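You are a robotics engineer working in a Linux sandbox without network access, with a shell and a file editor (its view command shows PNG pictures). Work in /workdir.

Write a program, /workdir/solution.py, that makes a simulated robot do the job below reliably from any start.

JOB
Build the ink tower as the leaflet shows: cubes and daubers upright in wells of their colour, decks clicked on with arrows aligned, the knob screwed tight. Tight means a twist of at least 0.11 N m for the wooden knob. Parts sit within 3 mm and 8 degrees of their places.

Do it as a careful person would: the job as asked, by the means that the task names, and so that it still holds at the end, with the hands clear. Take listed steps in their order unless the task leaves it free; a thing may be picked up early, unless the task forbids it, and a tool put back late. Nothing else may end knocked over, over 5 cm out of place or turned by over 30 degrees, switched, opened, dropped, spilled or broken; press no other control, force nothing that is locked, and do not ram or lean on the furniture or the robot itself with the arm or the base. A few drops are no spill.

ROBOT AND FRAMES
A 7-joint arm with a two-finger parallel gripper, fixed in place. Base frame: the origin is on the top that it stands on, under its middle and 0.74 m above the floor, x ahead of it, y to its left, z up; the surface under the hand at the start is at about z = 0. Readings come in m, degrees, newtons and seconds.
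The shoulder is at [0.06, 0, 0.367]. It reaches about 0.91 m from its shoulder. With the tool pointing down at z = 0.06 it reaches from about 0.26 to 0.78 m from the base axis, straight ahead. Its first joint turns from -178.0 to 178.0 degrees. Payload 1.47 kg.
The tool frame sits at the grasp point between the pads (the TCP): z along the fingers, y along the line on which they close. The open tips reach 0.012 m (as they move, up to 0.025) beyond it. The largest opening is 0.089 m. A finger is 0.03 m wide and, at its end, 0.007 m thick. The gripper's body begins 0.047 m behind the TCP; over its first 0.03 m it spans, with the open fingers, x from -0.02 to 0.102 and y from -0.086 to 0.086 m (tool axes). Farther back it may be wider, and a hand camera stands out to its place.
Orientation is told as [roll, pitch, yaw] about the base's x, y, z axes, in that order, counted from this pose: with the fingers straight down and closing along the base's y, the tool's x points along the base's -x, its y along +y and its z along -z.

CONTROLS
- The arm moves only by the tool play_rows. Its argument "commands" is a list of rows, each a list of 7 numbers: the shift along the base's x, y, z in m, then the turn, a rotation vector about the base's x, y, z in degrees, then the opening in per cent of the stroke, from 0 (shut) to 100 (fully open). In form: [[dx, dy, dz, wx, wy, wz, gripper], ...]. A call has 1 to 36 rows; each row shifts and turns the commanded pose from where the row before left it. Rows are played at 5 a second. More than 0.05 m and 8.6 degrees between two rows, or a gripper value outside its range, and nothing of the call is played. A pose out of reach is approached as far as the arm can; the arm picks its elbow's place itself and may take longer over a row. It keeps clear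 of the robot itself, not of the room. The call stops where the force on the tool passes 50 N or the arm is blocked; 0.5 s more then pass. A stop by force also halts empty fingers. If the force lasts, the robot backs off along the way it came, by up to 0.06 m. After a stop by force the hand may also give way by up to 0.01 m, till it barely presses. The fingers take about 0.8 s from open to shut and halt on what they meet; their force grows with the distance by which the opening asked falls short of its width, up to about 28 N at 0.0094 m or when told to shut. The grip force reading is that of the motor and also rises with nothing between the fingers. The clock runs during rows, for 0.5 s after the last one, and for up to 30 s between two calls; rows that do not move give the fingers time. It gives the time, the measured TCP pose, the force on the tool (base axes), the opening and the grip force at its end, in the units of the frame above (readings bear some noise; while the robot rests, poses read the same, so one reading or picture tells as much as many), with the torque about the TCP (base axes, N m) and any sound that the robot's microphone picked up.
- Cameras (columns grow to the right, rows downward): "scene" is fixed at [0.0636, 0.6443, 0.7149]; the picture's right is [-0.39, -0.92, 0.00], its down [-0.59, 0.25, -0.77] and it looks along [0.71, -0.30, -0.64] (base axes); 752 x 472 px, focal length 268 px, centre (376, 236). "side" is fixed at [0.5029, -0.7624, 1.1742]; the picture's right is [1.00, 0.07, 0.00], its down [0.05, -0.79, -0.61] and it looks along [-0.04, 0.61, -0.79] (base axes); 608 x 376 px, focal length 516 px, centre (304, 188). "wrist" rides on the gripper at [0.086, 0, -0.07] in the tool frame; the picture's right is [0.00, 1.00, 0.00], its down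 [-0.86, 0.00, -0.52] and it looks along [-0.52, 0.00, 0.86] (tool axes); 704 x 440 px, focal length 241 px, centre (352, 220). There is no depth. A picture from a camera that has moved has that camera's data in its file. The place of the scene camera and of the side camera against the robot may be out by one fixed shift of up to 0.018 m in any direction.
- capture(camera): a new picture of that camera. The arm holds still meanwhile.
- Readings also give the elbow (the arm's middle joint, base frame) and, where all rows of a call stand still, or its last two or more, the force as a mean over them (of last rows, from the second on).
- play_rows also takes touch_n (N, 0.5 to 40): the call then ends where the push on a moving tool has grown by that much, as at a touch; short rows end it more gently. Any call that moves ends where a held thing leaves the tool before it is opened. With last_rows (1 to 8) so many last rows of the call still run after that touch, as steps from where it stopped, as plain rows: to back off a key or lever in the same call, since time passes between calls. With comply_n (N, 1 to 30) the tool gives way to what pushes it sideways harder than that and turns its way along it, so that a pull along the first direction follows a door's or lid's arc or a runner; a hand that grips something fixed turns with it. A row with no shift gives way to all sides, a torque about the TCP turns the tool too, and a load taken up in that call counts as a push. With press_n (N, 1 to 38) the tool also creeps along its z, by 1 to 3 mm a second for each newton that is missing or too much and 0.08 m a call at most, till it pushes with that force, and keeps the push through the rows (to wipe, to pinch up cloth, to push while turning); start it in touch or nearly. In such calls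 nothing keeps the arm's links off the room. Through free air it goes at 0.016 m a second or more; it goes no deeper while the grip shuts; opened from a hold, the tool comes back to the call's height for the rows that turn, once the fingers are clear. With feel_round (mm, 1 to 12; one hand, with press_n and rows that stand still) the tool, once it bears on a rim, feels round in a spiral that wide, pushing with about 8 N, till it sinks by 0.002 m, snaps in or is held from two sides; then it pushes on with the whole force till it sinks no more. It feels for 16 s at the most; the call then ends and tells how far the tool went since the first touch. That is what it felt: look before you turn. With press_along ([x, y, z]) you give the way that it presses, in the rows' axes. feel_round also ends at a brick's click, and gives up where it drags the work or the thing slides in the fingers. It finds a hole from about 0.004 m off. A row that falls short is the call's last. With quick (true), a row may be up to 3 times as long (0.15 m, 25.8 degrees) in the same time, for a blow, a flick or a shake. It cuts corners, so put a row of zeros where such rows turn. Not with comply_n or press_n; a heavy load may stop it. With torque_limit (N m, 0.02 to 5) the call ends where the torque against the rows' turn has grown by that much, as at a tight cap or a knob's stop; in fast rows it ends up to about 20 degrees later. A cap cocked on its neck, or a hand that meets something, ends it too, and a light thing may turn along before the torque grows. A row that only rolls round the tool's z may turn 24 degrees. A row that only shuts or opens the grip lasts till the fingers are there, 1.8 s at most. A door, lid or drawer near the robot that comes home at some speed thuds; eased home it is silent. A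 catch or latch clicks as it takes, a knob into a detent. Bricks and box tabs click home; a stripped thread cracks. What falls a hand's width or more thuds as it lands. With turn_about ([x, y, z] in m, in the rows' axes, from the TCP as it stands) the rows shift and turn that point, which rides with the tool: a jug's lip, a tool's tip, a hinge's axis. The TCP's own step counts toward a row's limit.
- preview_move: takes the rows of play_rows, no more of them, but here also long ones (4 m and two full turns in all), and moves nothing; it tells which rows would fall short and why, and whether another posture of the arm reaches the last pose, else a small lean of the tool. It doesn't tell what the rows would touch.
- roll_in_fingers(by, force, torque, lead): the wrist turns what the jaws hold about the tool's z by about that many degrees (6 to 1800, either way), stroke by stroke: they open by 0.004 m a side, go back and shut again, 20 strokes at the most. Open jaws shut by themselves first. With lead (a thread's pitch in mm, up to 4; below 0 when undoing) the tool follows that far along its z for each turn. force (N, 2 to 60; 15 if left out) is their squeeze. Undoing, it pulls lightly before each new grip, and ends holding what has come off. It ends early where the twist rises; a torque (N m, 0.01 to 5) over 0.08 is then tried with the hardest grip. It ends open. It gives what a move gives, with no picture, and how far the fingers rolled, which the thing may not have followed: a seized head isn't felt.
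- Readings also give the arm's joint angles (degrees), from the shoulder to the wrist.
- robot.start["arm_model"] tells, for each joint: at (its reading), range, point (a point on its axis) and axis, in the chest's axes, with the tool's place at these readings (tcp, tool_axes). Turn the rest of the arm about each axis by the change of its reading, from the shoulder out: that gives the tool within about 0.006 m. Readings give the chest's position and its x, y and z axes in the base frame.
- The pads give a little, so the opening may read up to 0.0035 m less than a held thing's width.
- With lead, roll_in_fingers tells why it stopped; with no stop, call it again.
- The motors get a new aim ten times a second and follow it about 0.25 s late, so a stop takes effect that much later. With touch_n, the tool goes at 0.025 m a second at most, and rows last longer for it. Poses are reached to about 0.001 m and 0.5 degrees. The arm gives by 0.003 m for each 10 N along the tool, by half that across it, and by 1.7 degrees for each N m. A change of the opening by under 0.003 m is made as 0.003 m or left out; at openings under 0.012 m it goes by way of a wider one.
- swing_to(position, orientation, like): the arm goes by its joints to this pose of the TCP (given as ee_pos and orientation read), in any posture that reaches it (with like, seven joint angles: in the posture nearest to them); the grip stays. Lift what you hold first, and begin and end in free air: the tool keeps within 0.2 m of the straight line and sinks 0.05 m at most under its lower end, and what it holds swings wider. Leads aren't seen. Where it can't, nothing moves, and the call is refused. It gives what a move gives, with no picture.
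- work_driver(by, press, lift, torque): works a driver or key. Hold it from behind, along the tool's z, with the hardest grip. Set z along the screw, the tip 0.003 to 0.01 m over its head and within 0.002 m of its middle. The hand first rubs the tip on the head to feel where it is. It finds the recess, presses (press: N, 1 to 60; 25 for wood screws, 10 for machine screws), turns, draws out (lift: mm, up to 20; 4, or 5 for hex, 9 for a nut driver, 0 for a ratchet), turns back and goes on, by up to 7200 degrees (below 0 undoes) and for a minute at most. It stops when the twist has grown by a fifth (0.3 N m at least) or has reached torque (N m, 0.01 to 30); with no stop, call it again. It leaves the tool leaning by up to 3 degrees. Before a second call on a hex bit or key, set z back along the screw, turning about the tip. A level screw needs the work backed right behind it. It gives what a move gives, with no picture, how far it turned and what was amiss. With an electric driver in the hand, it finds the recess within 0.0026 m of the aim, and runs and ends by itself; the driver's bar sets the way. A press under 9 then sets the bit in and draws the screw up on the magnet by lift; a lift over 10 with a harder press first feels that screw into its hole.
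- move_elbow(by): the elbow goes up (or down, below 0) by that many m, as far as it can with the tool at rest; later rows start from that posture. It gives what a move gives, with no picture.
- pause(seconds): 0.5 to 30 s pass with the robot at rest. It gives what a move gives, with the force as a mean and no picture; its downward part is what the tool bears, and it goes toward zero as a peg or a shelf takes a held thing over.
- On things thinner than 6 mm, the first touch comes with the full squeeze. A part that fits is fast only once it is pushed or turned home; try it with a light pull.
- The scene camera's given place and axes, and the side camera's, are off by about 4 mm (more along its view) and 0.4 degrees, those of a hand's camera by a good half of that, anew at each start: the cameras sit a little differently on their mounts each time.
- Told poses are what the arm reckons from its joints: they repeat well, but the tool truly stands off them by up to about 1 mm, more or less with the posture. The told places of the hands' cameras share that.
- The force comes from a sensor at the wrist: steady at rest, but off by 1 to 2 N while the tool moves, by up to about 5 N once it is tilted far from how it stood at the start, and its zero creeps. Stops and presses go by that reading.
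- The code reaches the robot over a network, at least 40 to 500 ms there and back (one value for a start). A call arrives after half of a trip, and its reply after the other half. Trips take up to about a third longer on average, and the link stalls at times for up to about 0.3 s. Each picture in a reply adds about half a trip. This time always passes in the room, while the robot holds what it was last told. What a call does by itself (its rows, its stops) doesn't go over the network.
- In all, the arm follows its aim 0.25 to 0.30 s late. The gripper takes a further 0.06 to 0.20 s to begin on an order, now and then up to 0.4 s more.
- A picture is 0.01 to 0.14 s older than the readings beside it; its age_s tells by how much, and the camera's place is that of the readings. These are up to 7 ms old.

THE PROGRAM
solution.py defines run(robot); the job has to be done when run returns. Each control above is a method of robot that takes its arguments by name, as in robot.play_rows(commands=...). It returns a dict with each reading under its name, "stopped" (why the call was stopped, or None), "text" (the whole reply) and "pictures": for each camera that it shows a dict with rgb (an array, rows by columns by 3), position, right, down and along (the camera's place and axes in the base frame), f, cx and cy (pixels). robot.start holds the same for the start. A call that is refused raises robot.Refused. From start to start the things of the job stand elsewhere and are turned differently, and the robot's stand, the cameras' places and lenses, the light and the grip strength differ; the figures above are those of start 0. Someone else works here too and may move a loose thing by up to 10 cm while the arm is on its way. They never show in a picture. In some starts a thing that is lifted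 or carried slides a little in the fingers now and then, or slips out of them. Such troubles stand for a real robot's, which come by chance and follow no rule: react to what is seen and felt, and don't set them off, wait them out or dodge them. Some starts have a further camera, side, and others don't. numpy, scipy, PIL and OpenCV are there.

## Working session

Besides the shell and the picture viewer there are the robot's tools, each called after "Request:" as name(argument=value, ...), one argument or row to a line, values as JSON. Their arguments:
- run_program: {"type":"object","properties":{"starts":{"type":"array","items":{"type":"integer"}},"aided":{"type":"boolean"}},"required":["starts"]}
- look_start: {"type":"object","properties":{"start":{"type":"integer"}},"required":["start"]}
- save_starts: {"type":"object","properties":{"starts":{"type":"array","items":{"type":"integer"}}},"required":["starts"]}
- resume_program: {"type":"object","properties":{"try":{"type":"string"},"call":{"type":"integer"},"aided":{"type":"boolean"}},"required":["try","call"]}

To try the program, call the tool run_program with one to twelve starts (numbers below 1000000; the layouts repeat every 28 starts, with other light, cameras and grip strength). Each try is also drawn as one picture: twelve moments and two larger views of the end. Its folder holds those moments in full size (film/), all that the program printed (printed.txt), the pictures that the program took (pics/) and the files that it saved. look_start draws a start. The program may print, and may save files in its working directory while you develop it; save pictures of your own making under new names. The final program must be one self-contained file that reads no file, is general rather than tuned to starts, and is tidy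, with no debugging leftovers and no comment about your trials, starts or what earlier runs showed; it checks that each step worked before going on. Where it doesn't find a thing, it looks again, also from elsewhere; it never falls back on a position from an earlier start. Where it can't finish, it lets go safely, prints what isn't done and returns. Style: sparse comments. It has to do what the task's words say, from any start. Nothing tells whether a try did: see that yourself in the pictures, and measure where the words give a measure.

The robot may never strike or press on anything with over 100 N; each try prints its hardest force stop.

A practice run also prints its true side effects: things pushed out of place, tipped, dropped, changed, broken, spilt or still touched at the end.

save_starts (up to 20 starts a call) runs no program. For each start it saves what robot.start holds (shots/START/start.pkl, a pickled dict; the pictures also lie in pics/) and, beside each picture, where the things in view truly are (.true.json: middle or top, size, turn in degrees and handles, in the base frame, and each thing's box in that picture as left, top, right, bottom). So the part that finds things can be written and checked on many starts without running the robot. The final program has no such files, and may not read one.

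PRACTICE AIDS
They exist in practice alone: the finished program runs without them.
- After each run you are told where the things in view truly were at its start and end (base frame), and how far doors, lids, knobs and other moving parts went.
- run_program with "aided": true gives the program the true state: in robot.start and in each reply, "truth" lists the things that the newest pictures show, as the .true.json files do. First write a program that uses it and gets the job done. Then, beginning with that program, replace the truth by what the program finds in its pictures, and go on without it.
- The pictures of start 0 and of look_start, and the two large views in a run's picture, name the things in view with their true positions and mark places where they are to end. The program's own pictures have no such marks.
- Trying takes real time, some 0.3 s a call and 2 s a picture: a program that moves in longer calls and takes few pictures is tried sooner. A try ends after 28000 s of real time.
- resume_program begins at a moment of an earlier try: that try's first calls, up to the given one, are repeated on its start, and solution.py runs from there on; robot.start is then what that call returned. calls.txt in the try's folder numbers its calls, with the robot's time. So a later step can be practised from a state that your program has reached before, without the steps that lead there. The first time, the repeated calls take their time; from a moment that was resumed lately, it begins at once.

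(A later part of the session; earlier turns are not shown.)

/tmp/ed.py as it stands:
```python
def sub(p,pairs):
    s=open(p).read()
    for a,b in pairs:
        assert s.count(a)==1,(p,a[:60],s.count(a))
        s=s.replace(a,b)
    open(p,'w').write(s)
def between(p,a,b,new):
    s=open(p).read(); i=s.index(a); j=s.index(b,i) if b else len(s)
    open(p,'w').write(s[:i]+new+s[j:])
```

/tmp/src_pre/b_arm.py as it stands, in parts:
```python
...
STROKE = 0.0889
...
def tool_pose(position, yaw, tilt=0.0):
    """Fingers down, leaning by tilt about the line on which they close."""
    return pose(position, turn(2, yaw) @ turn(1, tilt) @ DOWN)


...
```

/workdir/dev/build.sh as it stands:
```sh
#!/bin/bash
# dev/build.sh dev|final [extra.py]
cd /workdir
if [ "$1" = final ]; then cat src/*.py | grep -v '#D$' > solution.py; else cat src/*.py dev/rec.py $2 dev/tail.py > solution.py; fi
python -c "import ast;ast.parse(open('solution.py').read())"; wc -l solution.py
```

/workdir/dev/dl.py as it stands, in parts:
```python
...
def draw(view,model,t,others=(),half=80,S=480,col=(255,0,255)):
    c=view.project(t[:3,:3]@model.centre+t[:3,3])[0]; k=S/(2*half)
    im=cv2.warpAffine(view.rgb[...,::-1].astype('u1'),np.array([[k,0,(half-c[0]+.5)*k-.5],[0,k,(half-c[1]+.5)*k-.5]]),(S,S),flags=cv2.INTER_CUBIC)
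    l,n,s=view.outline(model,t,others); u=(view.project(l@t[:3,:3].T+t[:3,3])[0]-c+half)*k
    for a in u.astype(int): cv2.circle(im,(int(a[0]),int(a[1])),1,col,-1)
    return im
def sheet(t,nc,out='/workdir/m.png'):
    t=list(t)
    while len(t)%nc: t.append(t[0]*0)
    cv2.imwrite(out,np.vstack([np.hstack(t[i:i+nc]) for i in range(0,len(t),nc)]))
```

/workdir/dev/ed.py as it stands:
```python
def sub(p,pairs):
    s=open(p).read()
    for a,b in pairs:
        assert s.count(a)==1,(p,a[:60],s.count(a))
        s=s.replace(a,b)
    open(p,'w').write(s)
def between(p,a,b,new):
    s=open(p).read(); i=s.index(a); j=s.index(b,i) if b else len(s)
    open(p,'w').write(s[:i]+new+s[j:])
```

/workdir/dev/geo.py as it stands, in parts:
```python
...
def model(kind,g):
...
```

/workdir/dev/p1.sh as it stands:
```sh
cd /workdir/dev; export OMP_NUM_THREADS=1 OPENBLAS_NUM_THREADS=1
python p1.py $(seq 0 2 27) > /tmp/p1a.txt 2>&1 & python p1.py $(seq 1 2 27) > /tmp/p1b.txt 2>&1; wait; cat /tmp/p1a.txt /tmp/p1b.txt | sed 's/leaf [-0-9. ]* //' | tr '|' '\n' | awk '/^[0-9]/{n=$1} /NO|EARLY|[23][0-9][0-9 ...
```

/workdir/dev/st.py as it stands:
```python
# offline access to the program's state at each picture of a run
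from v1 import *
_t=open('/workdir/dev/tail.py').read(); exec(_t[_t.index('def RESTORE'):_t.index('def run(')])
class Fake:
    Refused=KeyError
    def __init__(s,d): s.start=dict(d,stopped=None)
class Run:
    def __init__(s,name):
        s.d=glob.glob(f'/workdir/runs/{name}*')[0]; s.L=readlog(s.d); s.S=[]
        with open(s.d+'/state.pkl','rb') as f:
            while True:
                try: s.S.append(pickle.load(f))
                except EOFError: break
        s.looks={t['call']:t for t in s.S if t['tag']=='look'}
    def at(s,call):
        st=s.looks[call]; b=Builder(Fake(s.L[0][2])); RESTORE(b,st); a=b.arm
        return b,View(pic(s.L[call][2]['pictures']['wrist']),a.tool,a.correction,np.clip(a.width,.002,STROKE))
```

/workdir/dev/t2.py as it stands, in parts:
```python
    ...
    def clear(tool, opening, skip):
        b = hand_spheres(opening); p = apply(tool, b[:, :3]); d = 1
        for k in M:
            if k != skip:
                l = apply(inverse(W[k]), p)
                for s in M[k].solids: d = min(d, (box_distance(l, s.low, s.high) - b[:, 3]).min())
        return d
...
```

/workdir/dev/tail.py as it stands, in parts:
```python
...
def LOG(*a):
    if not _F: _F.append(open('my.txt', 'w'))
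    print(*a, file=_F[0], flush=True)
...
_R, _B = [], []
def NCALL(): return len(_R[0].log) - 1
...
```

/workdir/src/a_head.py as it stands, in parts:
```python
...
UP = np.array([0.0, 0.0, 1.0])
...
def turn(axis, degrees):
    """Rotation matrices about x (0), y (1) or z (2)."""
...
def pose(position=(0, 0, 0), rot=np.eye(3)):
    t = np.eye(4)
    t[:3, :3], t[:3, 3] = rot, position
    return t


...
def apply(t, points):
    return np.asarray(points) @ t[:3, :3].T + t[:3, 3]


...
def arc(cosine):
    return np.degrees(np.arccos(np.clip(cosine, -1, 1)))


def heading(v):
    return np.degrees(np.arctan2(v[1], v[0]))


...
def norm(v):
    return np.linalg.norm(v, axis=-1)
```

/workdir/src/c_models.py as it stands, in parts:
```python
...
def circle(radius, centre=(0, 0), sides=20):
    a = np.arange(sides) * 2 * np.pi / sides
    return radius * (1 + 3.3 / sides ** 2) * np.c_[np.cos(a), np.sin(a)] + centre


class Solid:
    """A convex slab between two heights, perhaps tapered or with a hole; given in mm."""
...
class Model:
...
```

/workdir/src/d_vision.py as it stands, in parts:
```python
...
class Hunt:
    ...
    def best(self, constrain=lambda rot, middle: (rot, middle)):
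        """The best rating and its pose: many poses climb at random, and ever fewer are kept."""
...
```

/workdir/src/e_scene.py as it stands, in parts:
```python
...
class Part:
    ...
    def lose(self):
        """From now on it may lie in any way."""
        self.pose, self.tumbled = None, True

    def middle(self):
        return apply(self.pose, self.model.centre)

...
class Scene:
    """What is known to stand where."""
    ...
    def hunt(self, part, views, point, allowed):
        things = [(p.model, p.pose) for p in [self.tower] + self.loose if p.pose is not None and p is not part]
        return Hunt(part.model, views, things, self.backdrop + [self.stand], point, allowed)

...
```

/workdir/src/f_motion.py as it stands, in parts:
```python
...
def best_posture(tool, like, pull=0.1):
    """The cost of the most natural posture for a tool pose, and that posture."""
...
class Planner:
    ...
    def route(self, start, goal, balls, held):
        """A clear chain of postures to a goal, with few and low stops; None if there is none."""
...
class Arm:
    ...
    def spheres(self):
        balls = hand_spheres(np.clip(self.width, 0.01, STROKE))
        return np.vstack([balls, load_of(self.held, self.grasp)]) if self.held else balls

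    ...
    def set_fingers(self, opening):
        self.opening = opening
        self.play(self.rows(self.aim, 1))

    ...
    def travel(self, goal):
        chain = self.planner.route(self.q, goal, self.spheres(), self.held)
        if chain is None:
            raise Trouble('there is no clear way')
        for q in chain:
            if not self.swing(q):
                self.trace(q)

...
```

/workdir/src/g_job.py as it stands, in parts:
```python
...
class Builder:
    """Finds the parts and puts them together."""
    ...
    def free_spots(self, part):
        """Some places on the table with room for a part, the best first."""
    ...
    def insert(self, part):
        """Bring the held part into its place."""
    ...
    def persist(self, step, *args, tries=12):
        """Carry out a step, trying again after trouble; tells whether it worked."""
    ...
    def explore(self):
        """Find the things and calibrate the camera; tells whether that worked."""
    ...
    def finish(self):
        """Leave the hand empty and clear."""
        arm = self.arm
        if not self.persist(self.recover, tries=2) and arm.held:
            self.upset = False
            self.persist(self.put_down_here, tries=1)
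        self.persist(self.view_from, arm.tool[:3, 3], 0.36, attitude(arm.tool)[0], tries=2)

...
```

```bash
cd /workdir; cat > dev/x_common.py <<'E'

_rng = np.random.default_rng(SEED)
def TRUE(name):
    for n, kw, o in _R[0].log[::-1][:12]:
        if isinstance(o, dict):
            for t in o.get('truth') or []:
                if t['name'].replace('sealed ', '').replace('wooden ', '') == name: return t['centre'], t['tilt'], t['yaw']
_ft = Scene.find_tumbled
def _f(self, part, views, point):
    _ft(self, part, views, point); LOG('      TRUE', TRUE(part.name), 'call', NCALL())
Scene.find_tumbled = _f
def DROP(b, tilt=0, height=None, speed=0):
    arm, part = b.arm, b.arm.held
    if tilt or height:
        r = None
        for spot in b.free_spots(part):
            for yaw in _rng.permutation(12) * 30:
                e, q = best_posture(tool_pose(spot + UP * height, yaw, tilt), arm.q)
                if e < 60 and b.planner.route(arm.q, q, arm.spheres(), part): r = q; break
            if r is not None: break
        arm.travel(r)
    arm.held = None; part.lose(); LOG('   DROP', part.name, arm.tool[:3, 3], tilt, 'call', NCALL())
    arm.set_fingers(min(arm.width + 0.02, STROKE)); arm.set_fingers(0); b.upset = True
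E
cat > dev/x1.py <<'E'
def EXTRA(robot):
    b = Builder(robot); b.explore(); P = {p.name: p for p in b.scene.loose}
    for name, drops in PLAN:
        p = P[name]
        for tilt, h in drops + [(None, 0)]:
            LOG('==', name, 'call', NCALL(), 'time', b.arm.reply['time']); b.planner.failed.clear()
            if not b.persist(b.fetch, p, tries=3): break
            if tilt is None: b.persist(b.set_down, tries=2)
            else: DROP(b, tilt, h)
    b.finish()
E
cat > /tmp/head.py <<'E'

SEED = 1
PLAN = [('knob', [(0, .15), (50, .12), (-30, .15)]), ('red dauber', [(0, .15), (40, .12)]), ('yellow cube', [(45, .15)]), ('purple cube', [(55, .2)]), ('cube deck', [(0, .15)])]
E
cat /tmp/head.py dev/x_common.py dev/x1.py > /tmp/extra.py; dev/build.sh dev /tmp/extra.py
```

```text
2104 solution.py
```

Request:
run_program(
  starts=[3],
  aided=true,
)

```text
start 3: the program ran to its end; ended at 1009 s after 432 calls; force stops 0; side effects: none; picture: runs/017_start3/film.png
truly, at the start (base frame, m): tower base middle [0.327, -0.081, 0.03], turned -98.0 degrees; sealed pink cube middle [0.27, 0.305, 0.011], turned -121.0 degrees; sealed orange cube middle [0.485, -0.121, 0.011], turned 54.0 degrees; sealed red cube middle [0.175, 0.356, 0.011], turned 13.0 degrees; sealed purple cube middle [0.23, 0.113, 0.011], turned -78.0 degrees; sealed yellow cube middle [0.26, 0.167, 0.011], turned -37.0 degrees; sealed green cube middle [0.744, -0.153, 0.011], turned -105.0 degrees; sealed teal cube middle [0.377, 0.233, 0.011], turned 123.0 degrees; sealed blue cube middle [0.69, -0.027, 0.011], turned 118.0 degrees; pink dauber middle [0.456, -0.309, 0.02], turned 30.0 degrees; red dauber middle [0.227, 0.214, 0.02], turned -153.0 degrees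; green dauber middle [0.645, -0.156, 0.02], turned 34.0 degrees; blue dauber middle [0.417, 0.268, 0.02], turned -18.0 degrees; cube deck middle [0.432, 0.06, 0.025], turned -79.0 degrees; dauber deck middle [0.576, -0.064, 0.033], turned -38.0 degrees; wooden knob middle [0.663, -0.25, 0.015], turned -17.0 degrees
truly, at the end (base frame, m): tower base middle [0.327, -0.081, 0.03], turned -98.0 degrees; sealed pink cube middle [0.27, 0.305, 0.011], turned -121.0 degrees; sealed orange cube middle [0.485, -0.121, 0.011], turned 54.0 degrees; sealed red cube middle [0.175, 0.356, 0.011], turned 13.0 degrees; sealed purple cube middle [0.54, 0.06, 0.011], turned 30.0 degrees; sealed yellow cube middle [0.3, 0.22, 0.011], turned -90.0 degrees; sealed green cube middle [0.744, -0.153, 0.011], turned -105.0 degrees; sealed teal cube middle [0.377, 0.234, 0.011], turned 126.0 degrees; sealed blue cube middle [0.69, -0.027, 0.011], turned 118.0 degrees; pink dauber middle [0.456, -0.309, 0.02], turned 30.0 degrees; red dauber middle [0.4, 0.16, 0.02], turned 99.0 degrees; green dauber middle [0.645, -0.156, 0.02], turned 34.0 degrees; blue dauber middle [0.417, 0.268, 0.02], turned -18.0 degrees; cube deck middle [0.581, -0.26, 0.025], turned 180.0 degrees; dauber deck middle [0.576, -0.064, 0.033], turned -38.0 degrees; wooden knob middle [0.403, -0.083, 0.015], turned 109.0 degrees
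Trouble: the fingers did not get a proper hold of the knob
Trouble: the fingers did not get a proper hold of the knob
Trouble: the fingers did not get a proper hold of the knob
Trouble: the fingers did not get a proper hold of the cube deck
```

```bash
cd /workdir; grep -v 'swing\|play\|confirm\|found\|seen\|search' runs/017_start3/my.txt | cut -c1-150
```

```text
survey [0.61 0.11] 44.0 ['pink dauber']
calibrated [-0.07  1.87 -7.17] [326.5 -80.7] [0.95 0.98 0.74 0.73]
== knob call 17 time 50.4
   pick knob cost 17 [-60.   0.] [ 0.  0. 90.] 
   gripped [-0.76  0.06  0.  ] share 0.52
   DROP knob [ 0.54 -0.22  0.15] 0 call 27
== knob call 29 time 75.9
      glimpse knob [ 646.49 -155.24   13.05] -0.0004 0.21
      glimpse knob [ 420.7  -127.31   46.86] 0.0029 0.86
   tower [ 0.06  0.47 -0.19] z -0.19 yaw 0.01 share 0.76
      hunt knob 4 flat 0.0412 0 free 0.0411 4 False [ 398.69 -120.3    14.48] like 0.85
      TRUE ([0.399, -0.12, 0.015], 0, -103.0) call 42
   pick knob cost 12 [-192.   -0.] [ 0.  0. 90.] 
   gripped [-0.55  0.07 -0.  ] share 0.17
   DROP knob [ 0.54 -0.22  0.12] 50 call 53
== knob call 55 time 135.4
      glimpse knob [ 524.91 -231.59   27.12] 0.0056 0.88
      hunt knob 4 flat 0.0404 90 free 0.0462 65 False [ 530.26 -229.82   15.12] like 0.80
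      TRUE ([0.529, -0.233, 0.014], 64, 118.0) call 66
   pick knob cost 111 [-263.  -40.] [ 0.  0. 90.] aside
!! TROUBLE the fingers did not get a proper hold of the knob call 75
      glimpse knob [ 530.97 -231.93   15.65] 0.0057 0.89
      hunt knob 4 flat 0.0474 90 free 0.0539 66 False [ 530.66 -229.21   14.94] like 0.80
      TRUE ([0.529, -0.233, 0.014], 64, 118.0) call 91
   pick knob cost 107 [-81.  47.] [ 0.  0. 90.] aside
!! TROUBLE the fingers did not get a proper hold of the knob call 99
      glimpse knob [ 528.63 -224.98   32.19] 0.0037 0.85
      hunt knob 4 flat 0.0390 90 free 0.0445 65 False [ 530.94 -229.73   14.95] like 0.79
      TRUE ([0.53, -0.233, 0.014], 64, 118.0) call 112
   pick knob cost 106 [-259.  -40.] [ 0.  0. 90.] aside
!! TROUBLE the fingers did not get a proper hold of the knob call 120
== red dauber call 120 time 289.8
   pick red dauber cost 29 [-150.   -0.] [ 0.  0. 90.] 
   gripped [-0.13  0.08  0.  ] share 0.50
   DROP red dauber [0.3  0.22 0.15] 0 call 133
== red dauber call 135 time 321.5
      glimpse red dauber [301.52 235.46  31.37] 0.0030 0.95
      hunt red dauber 4 flat 0.0310 0 free 0.0310 1 False [301.46 239.53  20.  ] like 0.93
      TRUE ([0.302, 0.24, 0.02], 0, 83.0) call 146
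   pick red dauber cost 3 [-8.  0.] [ 0.  0. 90.] 
   gripped [-0.04  0.08  0.  ] share 0.47
      REFUSED [  42.   -9.    2.  154.    1.   34. -128.] [ 41.  24.   0. 126. -33.  63. 155.]
   DROP red dauber [0.4  0.16 0.12] 40 call 159
== red dauber call 161 time 379.5
      glimpse red dauber [415.13 220.3   11.16] 0.0051 0.98
      hunt red dauber 4 flat 0.0556 90 free 0.0546 89 False [413.5  219.59   8.73] like 0.96
      TRUE ([0.414, 0.22, 0.009], 90, 148.0) call 175
   pick red dauber cost 556 [-32.  15.] [ 23.94 -14.71  60.  ] aside
   set down [0.4  0.17 0.03] [ 0. -0.] lean 90
   rested [ 0.23  0.05 -0.44]
      hunt red dauber 4 flat 0.0588 90 free 0.0590 89 False [400.37 165.88   8.73] like 0.98
      TRUE ([0.401, 0.166, 0.009], 90, 179.0) call 203
   pick red dauber cost 253 [-91.  40.] [ 0.  0. 90.] aside
   set down [0.42 0.15 0.03] [-210.  -43.] lean 7
      REFUSED [   8.   11.    1.  148.   75.   41. -147.] [  9.  31.  -0. 115.  27.  72.  22.]
   rested [ 0.19 -0.37  0.22]
      hunt red dauber 4 flat 0.0384 0 free 0.0379 0 False [403.22 158.07  20.  ] like 0.94
      TRUE ([0.403, 0.158, 0.02], 0, 92.0) call 234
   pick red dauber cost 3 [-37.   0.] [ 0.  0. 90.] 
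   gripped [-0.7   0.14  0.  ] share 0.48
   set down [0.4  0.16 0.04] [-30.  -0.] lean 0
   rested [ 0.78  0.25 -0.  ]
== yellow cube call 249 time 585.2
   pick yellow cube cost 14 [-127.   -0.] [ 0.  0. 90.] 
   gripped [-0.11  0.11  0.  ] share 0.63
      REFUSED [ 37. -12.   3. 171.   2.  20. -14.] [ 66.   3.   0. 154. -63.  52. 150.]
   DROP yellow cube [0.3  0.22 0.15] 45 call 261
== yellow cube call 263 time 613.8
      glimpse yellow cube [328.15 206.51  16.41] 0.0029 0.86
      hunt yellow cube 4 flat 0.0312 0 free 0.0311 0 False [328.84 206.56  10.47] like 0.88
      TRUE ([0.329, 0.207, 0.011], 0, -152.0) call 277
   pick yellow cube cost 6 [-61.   0.] [ 0.  0. 90.] 
   gripped [ 0.43  0.04 -0.  ] share 0.72
   set down [0.3  0.22 0.03] [ 0. -0.] lean 0
   rested [ 0.04 -0.06  0.3 ]
== purple cube call 292 time 678.8
   pick purple cube cost 102 [-167.    0.] [54.68 12.26 60.  ] 
   gripped [0.68 0.05 0.  ] share 0.90
      REFUSED [ 26.  -2.   3. 172.   2.  10.  16.] [ 27.  18.   0. 128. -70.  60. 139.]
   DROP purple cube [0.54 0.06 0.2 ] 55 call 304
== purple cube call 306 time 707.1
      glimpse purple cube [551.57  25.85  16.54] 0.0036 0.93
      hunt purple cube 4 flat 0.0474 90 free 0.0478 89 False [552.17  25.98  16.  ] like 0.95
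      TRUE ([0.552, 0.026, 0.016], 90, -37.0) call 320
   pick purple cube cost 276 [ 68. -25.] [ 0.  0. 90.] aside
   set down [0.53 0.08 0.03] [-240.   55.] lean 10
   rested [-0.44 -0.    3.6 ]
      hunt purple cube 4 flat 0.0532 0 free 0.0533 3 False [538.52  57.77  10.47] like 0.96
      TRUE ([0.539, 0.058, 0.011], 0, 30.0) call 348
   pick purple cube cost 3 [-60.  -0.] [ 0.  0. 90.] 
   gripped [ 0.4   0.09 -0.  ] share 0.81
   set down [0.54 0.06 0.03] [-60.  -0.] lean 0
   rested [-0.01 -0.18  0.  ]
== cube deck call 363 time 842.4
   pick cube deck cost 12 [-79.  -0.] [ 0.  0. 90.] 
   gripped [0.02 0.05 0.  ] share 0.64
   DROP cube deck [ 0.58 -0.26  0.15] 0 call 373
== cube deck call 375 time 866.8
      glimpse cube deck [ 559.23 -199.08  290.24] 1.4417 0.00
      glimpse cube deck [ 633.26 -238.63  319.37] 9.9560 0.00
      glimpse cube deck [ 578.26 -254.24   24.15] 0.0464 0.62
      hunt cube deck 4 flat 0.2555 0 free 0.2523 1 False [ 567.21 -238.42   24.5 ] like 0.91
      TRUE ([0.567, -0.238, 0.025], 0, 173.0) call 390
   pick cube deck cost 17 [-188.   -0.] [ 0.  0. 90.] 
!! TROUBLE the fingers did not get a proper hold of the cube deck call 397
      glimpse cube deck [ 557.23 -172.02  309.56] 0.5732 0.00
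      glimpse cube deck [ 618.74 -238.    315.19] 251.2729 0.00
      glimpse cube deck [ 577.69 -272.5   298.31] 1.3422 0.00
      glimpse cube deck [ 474.47 -248.87   32.22] 0.0627 0.61
      hunt cube deck 4 flat 0.2441 0 free 0.2151 4 False [ 482.67 -240.23   24.5 ] like 0.90
      TRUE ([0.483, -0.24, 0.025], 0, 174.0) call 415
   pick cube deck cost 16 [-186.   -0.] [ 0.  0. 90.] 
   gripped [0.21 0.04 0.  ] share 0.78
   set down [ 0.58 -0.26  0.05] [-180.   -0.] lean 0
   rested [ 0.4  -0.14 -0.3 ]
END real 1162 cpu 192 calls 432
```

```bash
cd /workdir; awk '/pick knob cost 111/,/TROUBLE/' runs/017_start3/my.txt | cut -c1-210;  awk '/pick knob cost 107/,/TROUBLE/' runs/017_start3/my.txt | cut -c1-210 | tail -3; grep -A4 REFUSED runs/017_start3/my.txt | cut -c1-150 | head -24; cd dev; cat > /tmp/d.py <<'E'
import sys; sys.path.insert(0,'/workdir/dev')
from st import *
r=Run('017'); ims=[]
cs=[c for c in r.looks if 58<=c<=75]; print(cs)
for c in cs:
    b,v=r.at(c); p=b.scene.loose[-1]
    t=pose((.529,-.233,.014),turn(2,118)@turn(1,64))@pose(-p.model.centre)
    ims.append(draw(v,p.model,t,[],half=35,S=300,col=(0,0,0))[:] if 0 else draw(v,Model([Solid(circle(1),0,1,'wood')]),pose((.529,-.233,.014)),[],half=35,S=300))
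sheet(ims,5)
E
python /tmp/d.py
```

```text
   pick knob cost 111 [-263.  -40.] [ 0.  0. 90.] aside
      play [ 513.9 -192.8   97.5] [-0.31  0.25 -0.61] 0.0688 [0.1, 0.2, -0.4]   
      swing [ 514.25 -192.24  147.81] [-74.  -0.] [ -24.   20.    1.  123.   -1.   37. -128.] dq 1 167.5  
      swing [ 532.26 -245.51  224.01] [-263.  -14.] [-32.  25.  -0. 101.  12.  64.  45.] dq 3 172.2  
      swing [ 532.26 -245.51  124.01] [-263.  -40.] [-39.  50.  -0.  79.  27.  82.  33.] dq 0 173.9  
   seen [0. 0. 0.]
      play [ 532.  -245.9  105.5] [-0.26 -0.39 -0.51] 0.044 [0.1, 0.0, -0.4]   
      play [ 532.3 -245.5   34.3] [0.04 0.01 0.29] 0.044 [-0.2, -0.1, -0.2] {'touch_n': 7}  
      play [ 532.2 -245.5   34.4] [-0.06  0.01  0.39] 0.0344 [-0.2, -0.2, 0.5]   
!! TROUBLE the fingers did not get a proper hold of the knob call 75
      play [ 533.5 -248.3   29.6] [-0.35  0.12 -0.12] 0.0435 [-0.4, 0.2, -0.5] {'touch_n': 7}  
      play [ 533.6 -248.5   29.9] [-0.25 -0.08  0.18] 0.0344 [-0.3, 0.1, -0.1]   
!! TROUBLE the fingers did not get a proper hold of the knob call 99
      REFUSED [  42.   -9.    2.  154.    1.   34. -128.] [ 41.  24.   0. 126. -33.  63. 155.]
      swing [367.3  185.45 134.05] [-206.   12.] [ 41.  16.   1. 133. -25.  56.  84.] dq 0 373.3  
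      swing [400. 160. 124.] [-270.   40.] [ 41.  24.   0. 126. -33.  63. 155.] dq 0 376.0  
   DROP red dauber [0.4  0.16 0.12] 40 call 159
      play [399.9 160.  123.4] [-0.1 -0.  -0.6] 0.0376 [-0.2, 0.9, -0.3]   thud
--
      REFUSED [   8.   11.    1.  148.   75.   41. -147.] [  9.  31.  -0. 115.  27.  72.  22.]
      swing [416.87 174.21 127.37] [-187.  -36.] [  8.  26.   0. 124.  39.  64. -21.] dq 1 511.5  
      swing [418.41 149.37 123.78] [-210.  -43.] [  9.  31.  -0. 115.  27.  72.  22.] dq 0 513.7  
      play [418.6 148.8  69.9] [ 0.19 -0.57  0.12] 0.0179 [-0.2, 0.4, -0.1]   
      play [418.6 149.   34. ] [0. 0. 0.] 0.0179 [0.5, -0.1, 0.5] {'touch_n': 3} stopped in row 14: the force on the tool changed by as much as was as
--
      REFUSED [ 37. -12.   3. 171.   2.  20. -14.] [ 66.   3.   0. 154. -63.  52. 150.]
      swing [268.45 188.2  132.28] [-193.   27.] [ 59.  -1.   1. 158. -47.  44. 109.] dq 3 608.1  
      swing [300. 220. 154.] [-210.   45.] [ 66.   3.   0. 154. -63.  52. 150.] dq 8 610.2  
   DROP yellow cube [0.3  0.22 0.15] 45 call 261
      play [299.5 219.9 154.1] [-0.5 -0.1  0.1] 0.052 [-0.9, 0.8, -0.2]   thud
--
      REFUSED [ 26.  -2.   3. 172.   2.  10.  16.] [ 27.  18.   0. 128. -70.  60. 139.]
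      swing [446.36  86.51 144.25] [-223.   33.] [ 27.  13.   1. 139. -52.  48. 108.] dq 3 701.7  
      swing [540.  60. 204.] [-240.   55.] [ 27.  18.   0. 128. -70.  60. 139.] dq 0 703.6  
   DROP purple cube [0.54 0.06 0.2 ] 55 call 304
      play [539.8  59.9 203.8] [-0.2 -0.1 -0.2] 0.052 [-1.1, 0.9, -0.3]   thud
[60, 62, 64, 66, 71]
```

View /workdir/m.png

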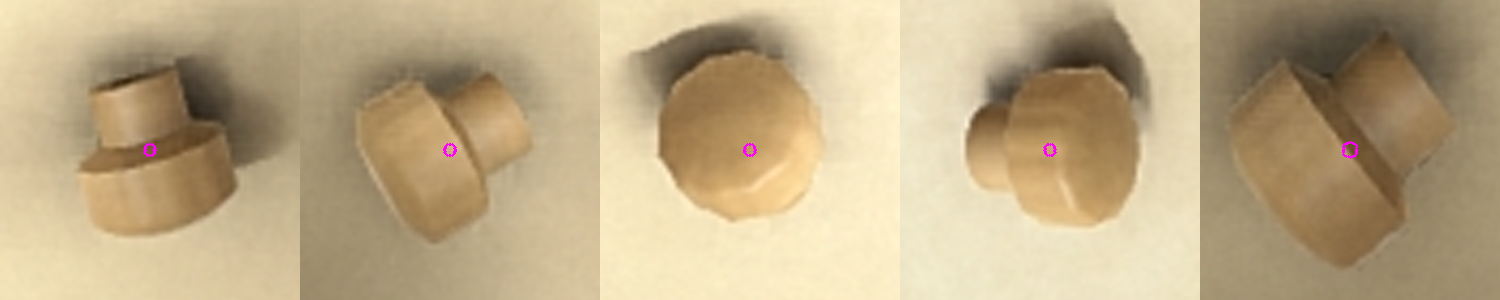

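```bash
cd /workdir/dev; export OMP_NUM_THREADS=1 OPENBLAS_NUM_THREADS=1; cat > /tmp/d.py <<'E'
import sys; sys.path.insert(0,'/workdir/dev')
from st import *
r=Run('017'); ims=[]
V=[r.at(c)[1] for c in (60,62,64,66)]; b,v5=r.at(71); sc=b.scene; p=sc.loose[-1]; pt=np.array([.529,-.233,.014])
h=sc.hunt(p,V,pt,lambda m:norm((m-pt)[:,:2])<.08)
s,t=h.best(); print(s,apply(t,p.model.centre)*1000,arc(t[2,2]),heading(t[:,2]),'used',heading(p.pose[:,2]),p.middle()*1000, 'tool y',heading(b.arm.tool[:,1]))
for v in V+[v5]: ims.append(draw(v,p.model,t,[],half=35,S=300))
for v in V+[v5]: ims.append(draw(v,p.model,p.pose,[],half=35,S=300))
sheet(ims,5)
for i in (74,75,76,99,120): print(r.L[i][0],{k:r.L[i][2].get(k) for k in ('width','finger_force','time','wrist_torque')})
for i,(n,kw,o) in enumerate(r.L):
    if isinstance(o,str): print(i,o[:300]); break
print([round(o['width'],4) for n,kw,o in r.L[18:54] if isinstance(o,dict) and 'width' in o])
E
python /tmp/d.py
```

```text
0.05212627351284027 [ 529.48 -232.62   13.06] 62.91974286189321 37.87723459194703 used -82.74473731863682 [ 530.26 -229.82   15.12] tool y -172.61687959511272
play_rows {'width': 0.044, 'finger_force': 0.0, 'time': 181.3, 'wrist_torque': [0.05, -0.02, -0.05]}
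play_rows {'width': 0.0344, 'finger_force': 27.7, 'time': 183.0, 'wrist_torque': [0.04, -0.02, -0.05]}
play_rows {'width': 0.0461, 'finger_force': 0.0, 'time': 184.4, 'wrist_torque': [0.02, -0.03, -0.06]}
play_rows {'width': 0.0344, 'finger_force': 27.4, 'time': 239.0, 'wrist_torque': [0.06, -0.04, -0.08]}
play_rows {'width': 0.0344, 'finger_force': 27.9, 'time': 289.8, 'wrist_torque': [0.01, 0.02, -0.02]}
157 REFUSED it found no way there; nothing moved
[0.0688, 0.0688, 0.044, 0.044, 0.0296, 0.0296, 0.0296, 0.0493, 0.0, 0.0, 0.0, 0.0888, 0.0888, 0.0888, 0.0888, 0.0888, 0.0688, 0.0688, 0.044, 0.044, 0.0301, 0.0301, 0.0301, 0.0301]
```

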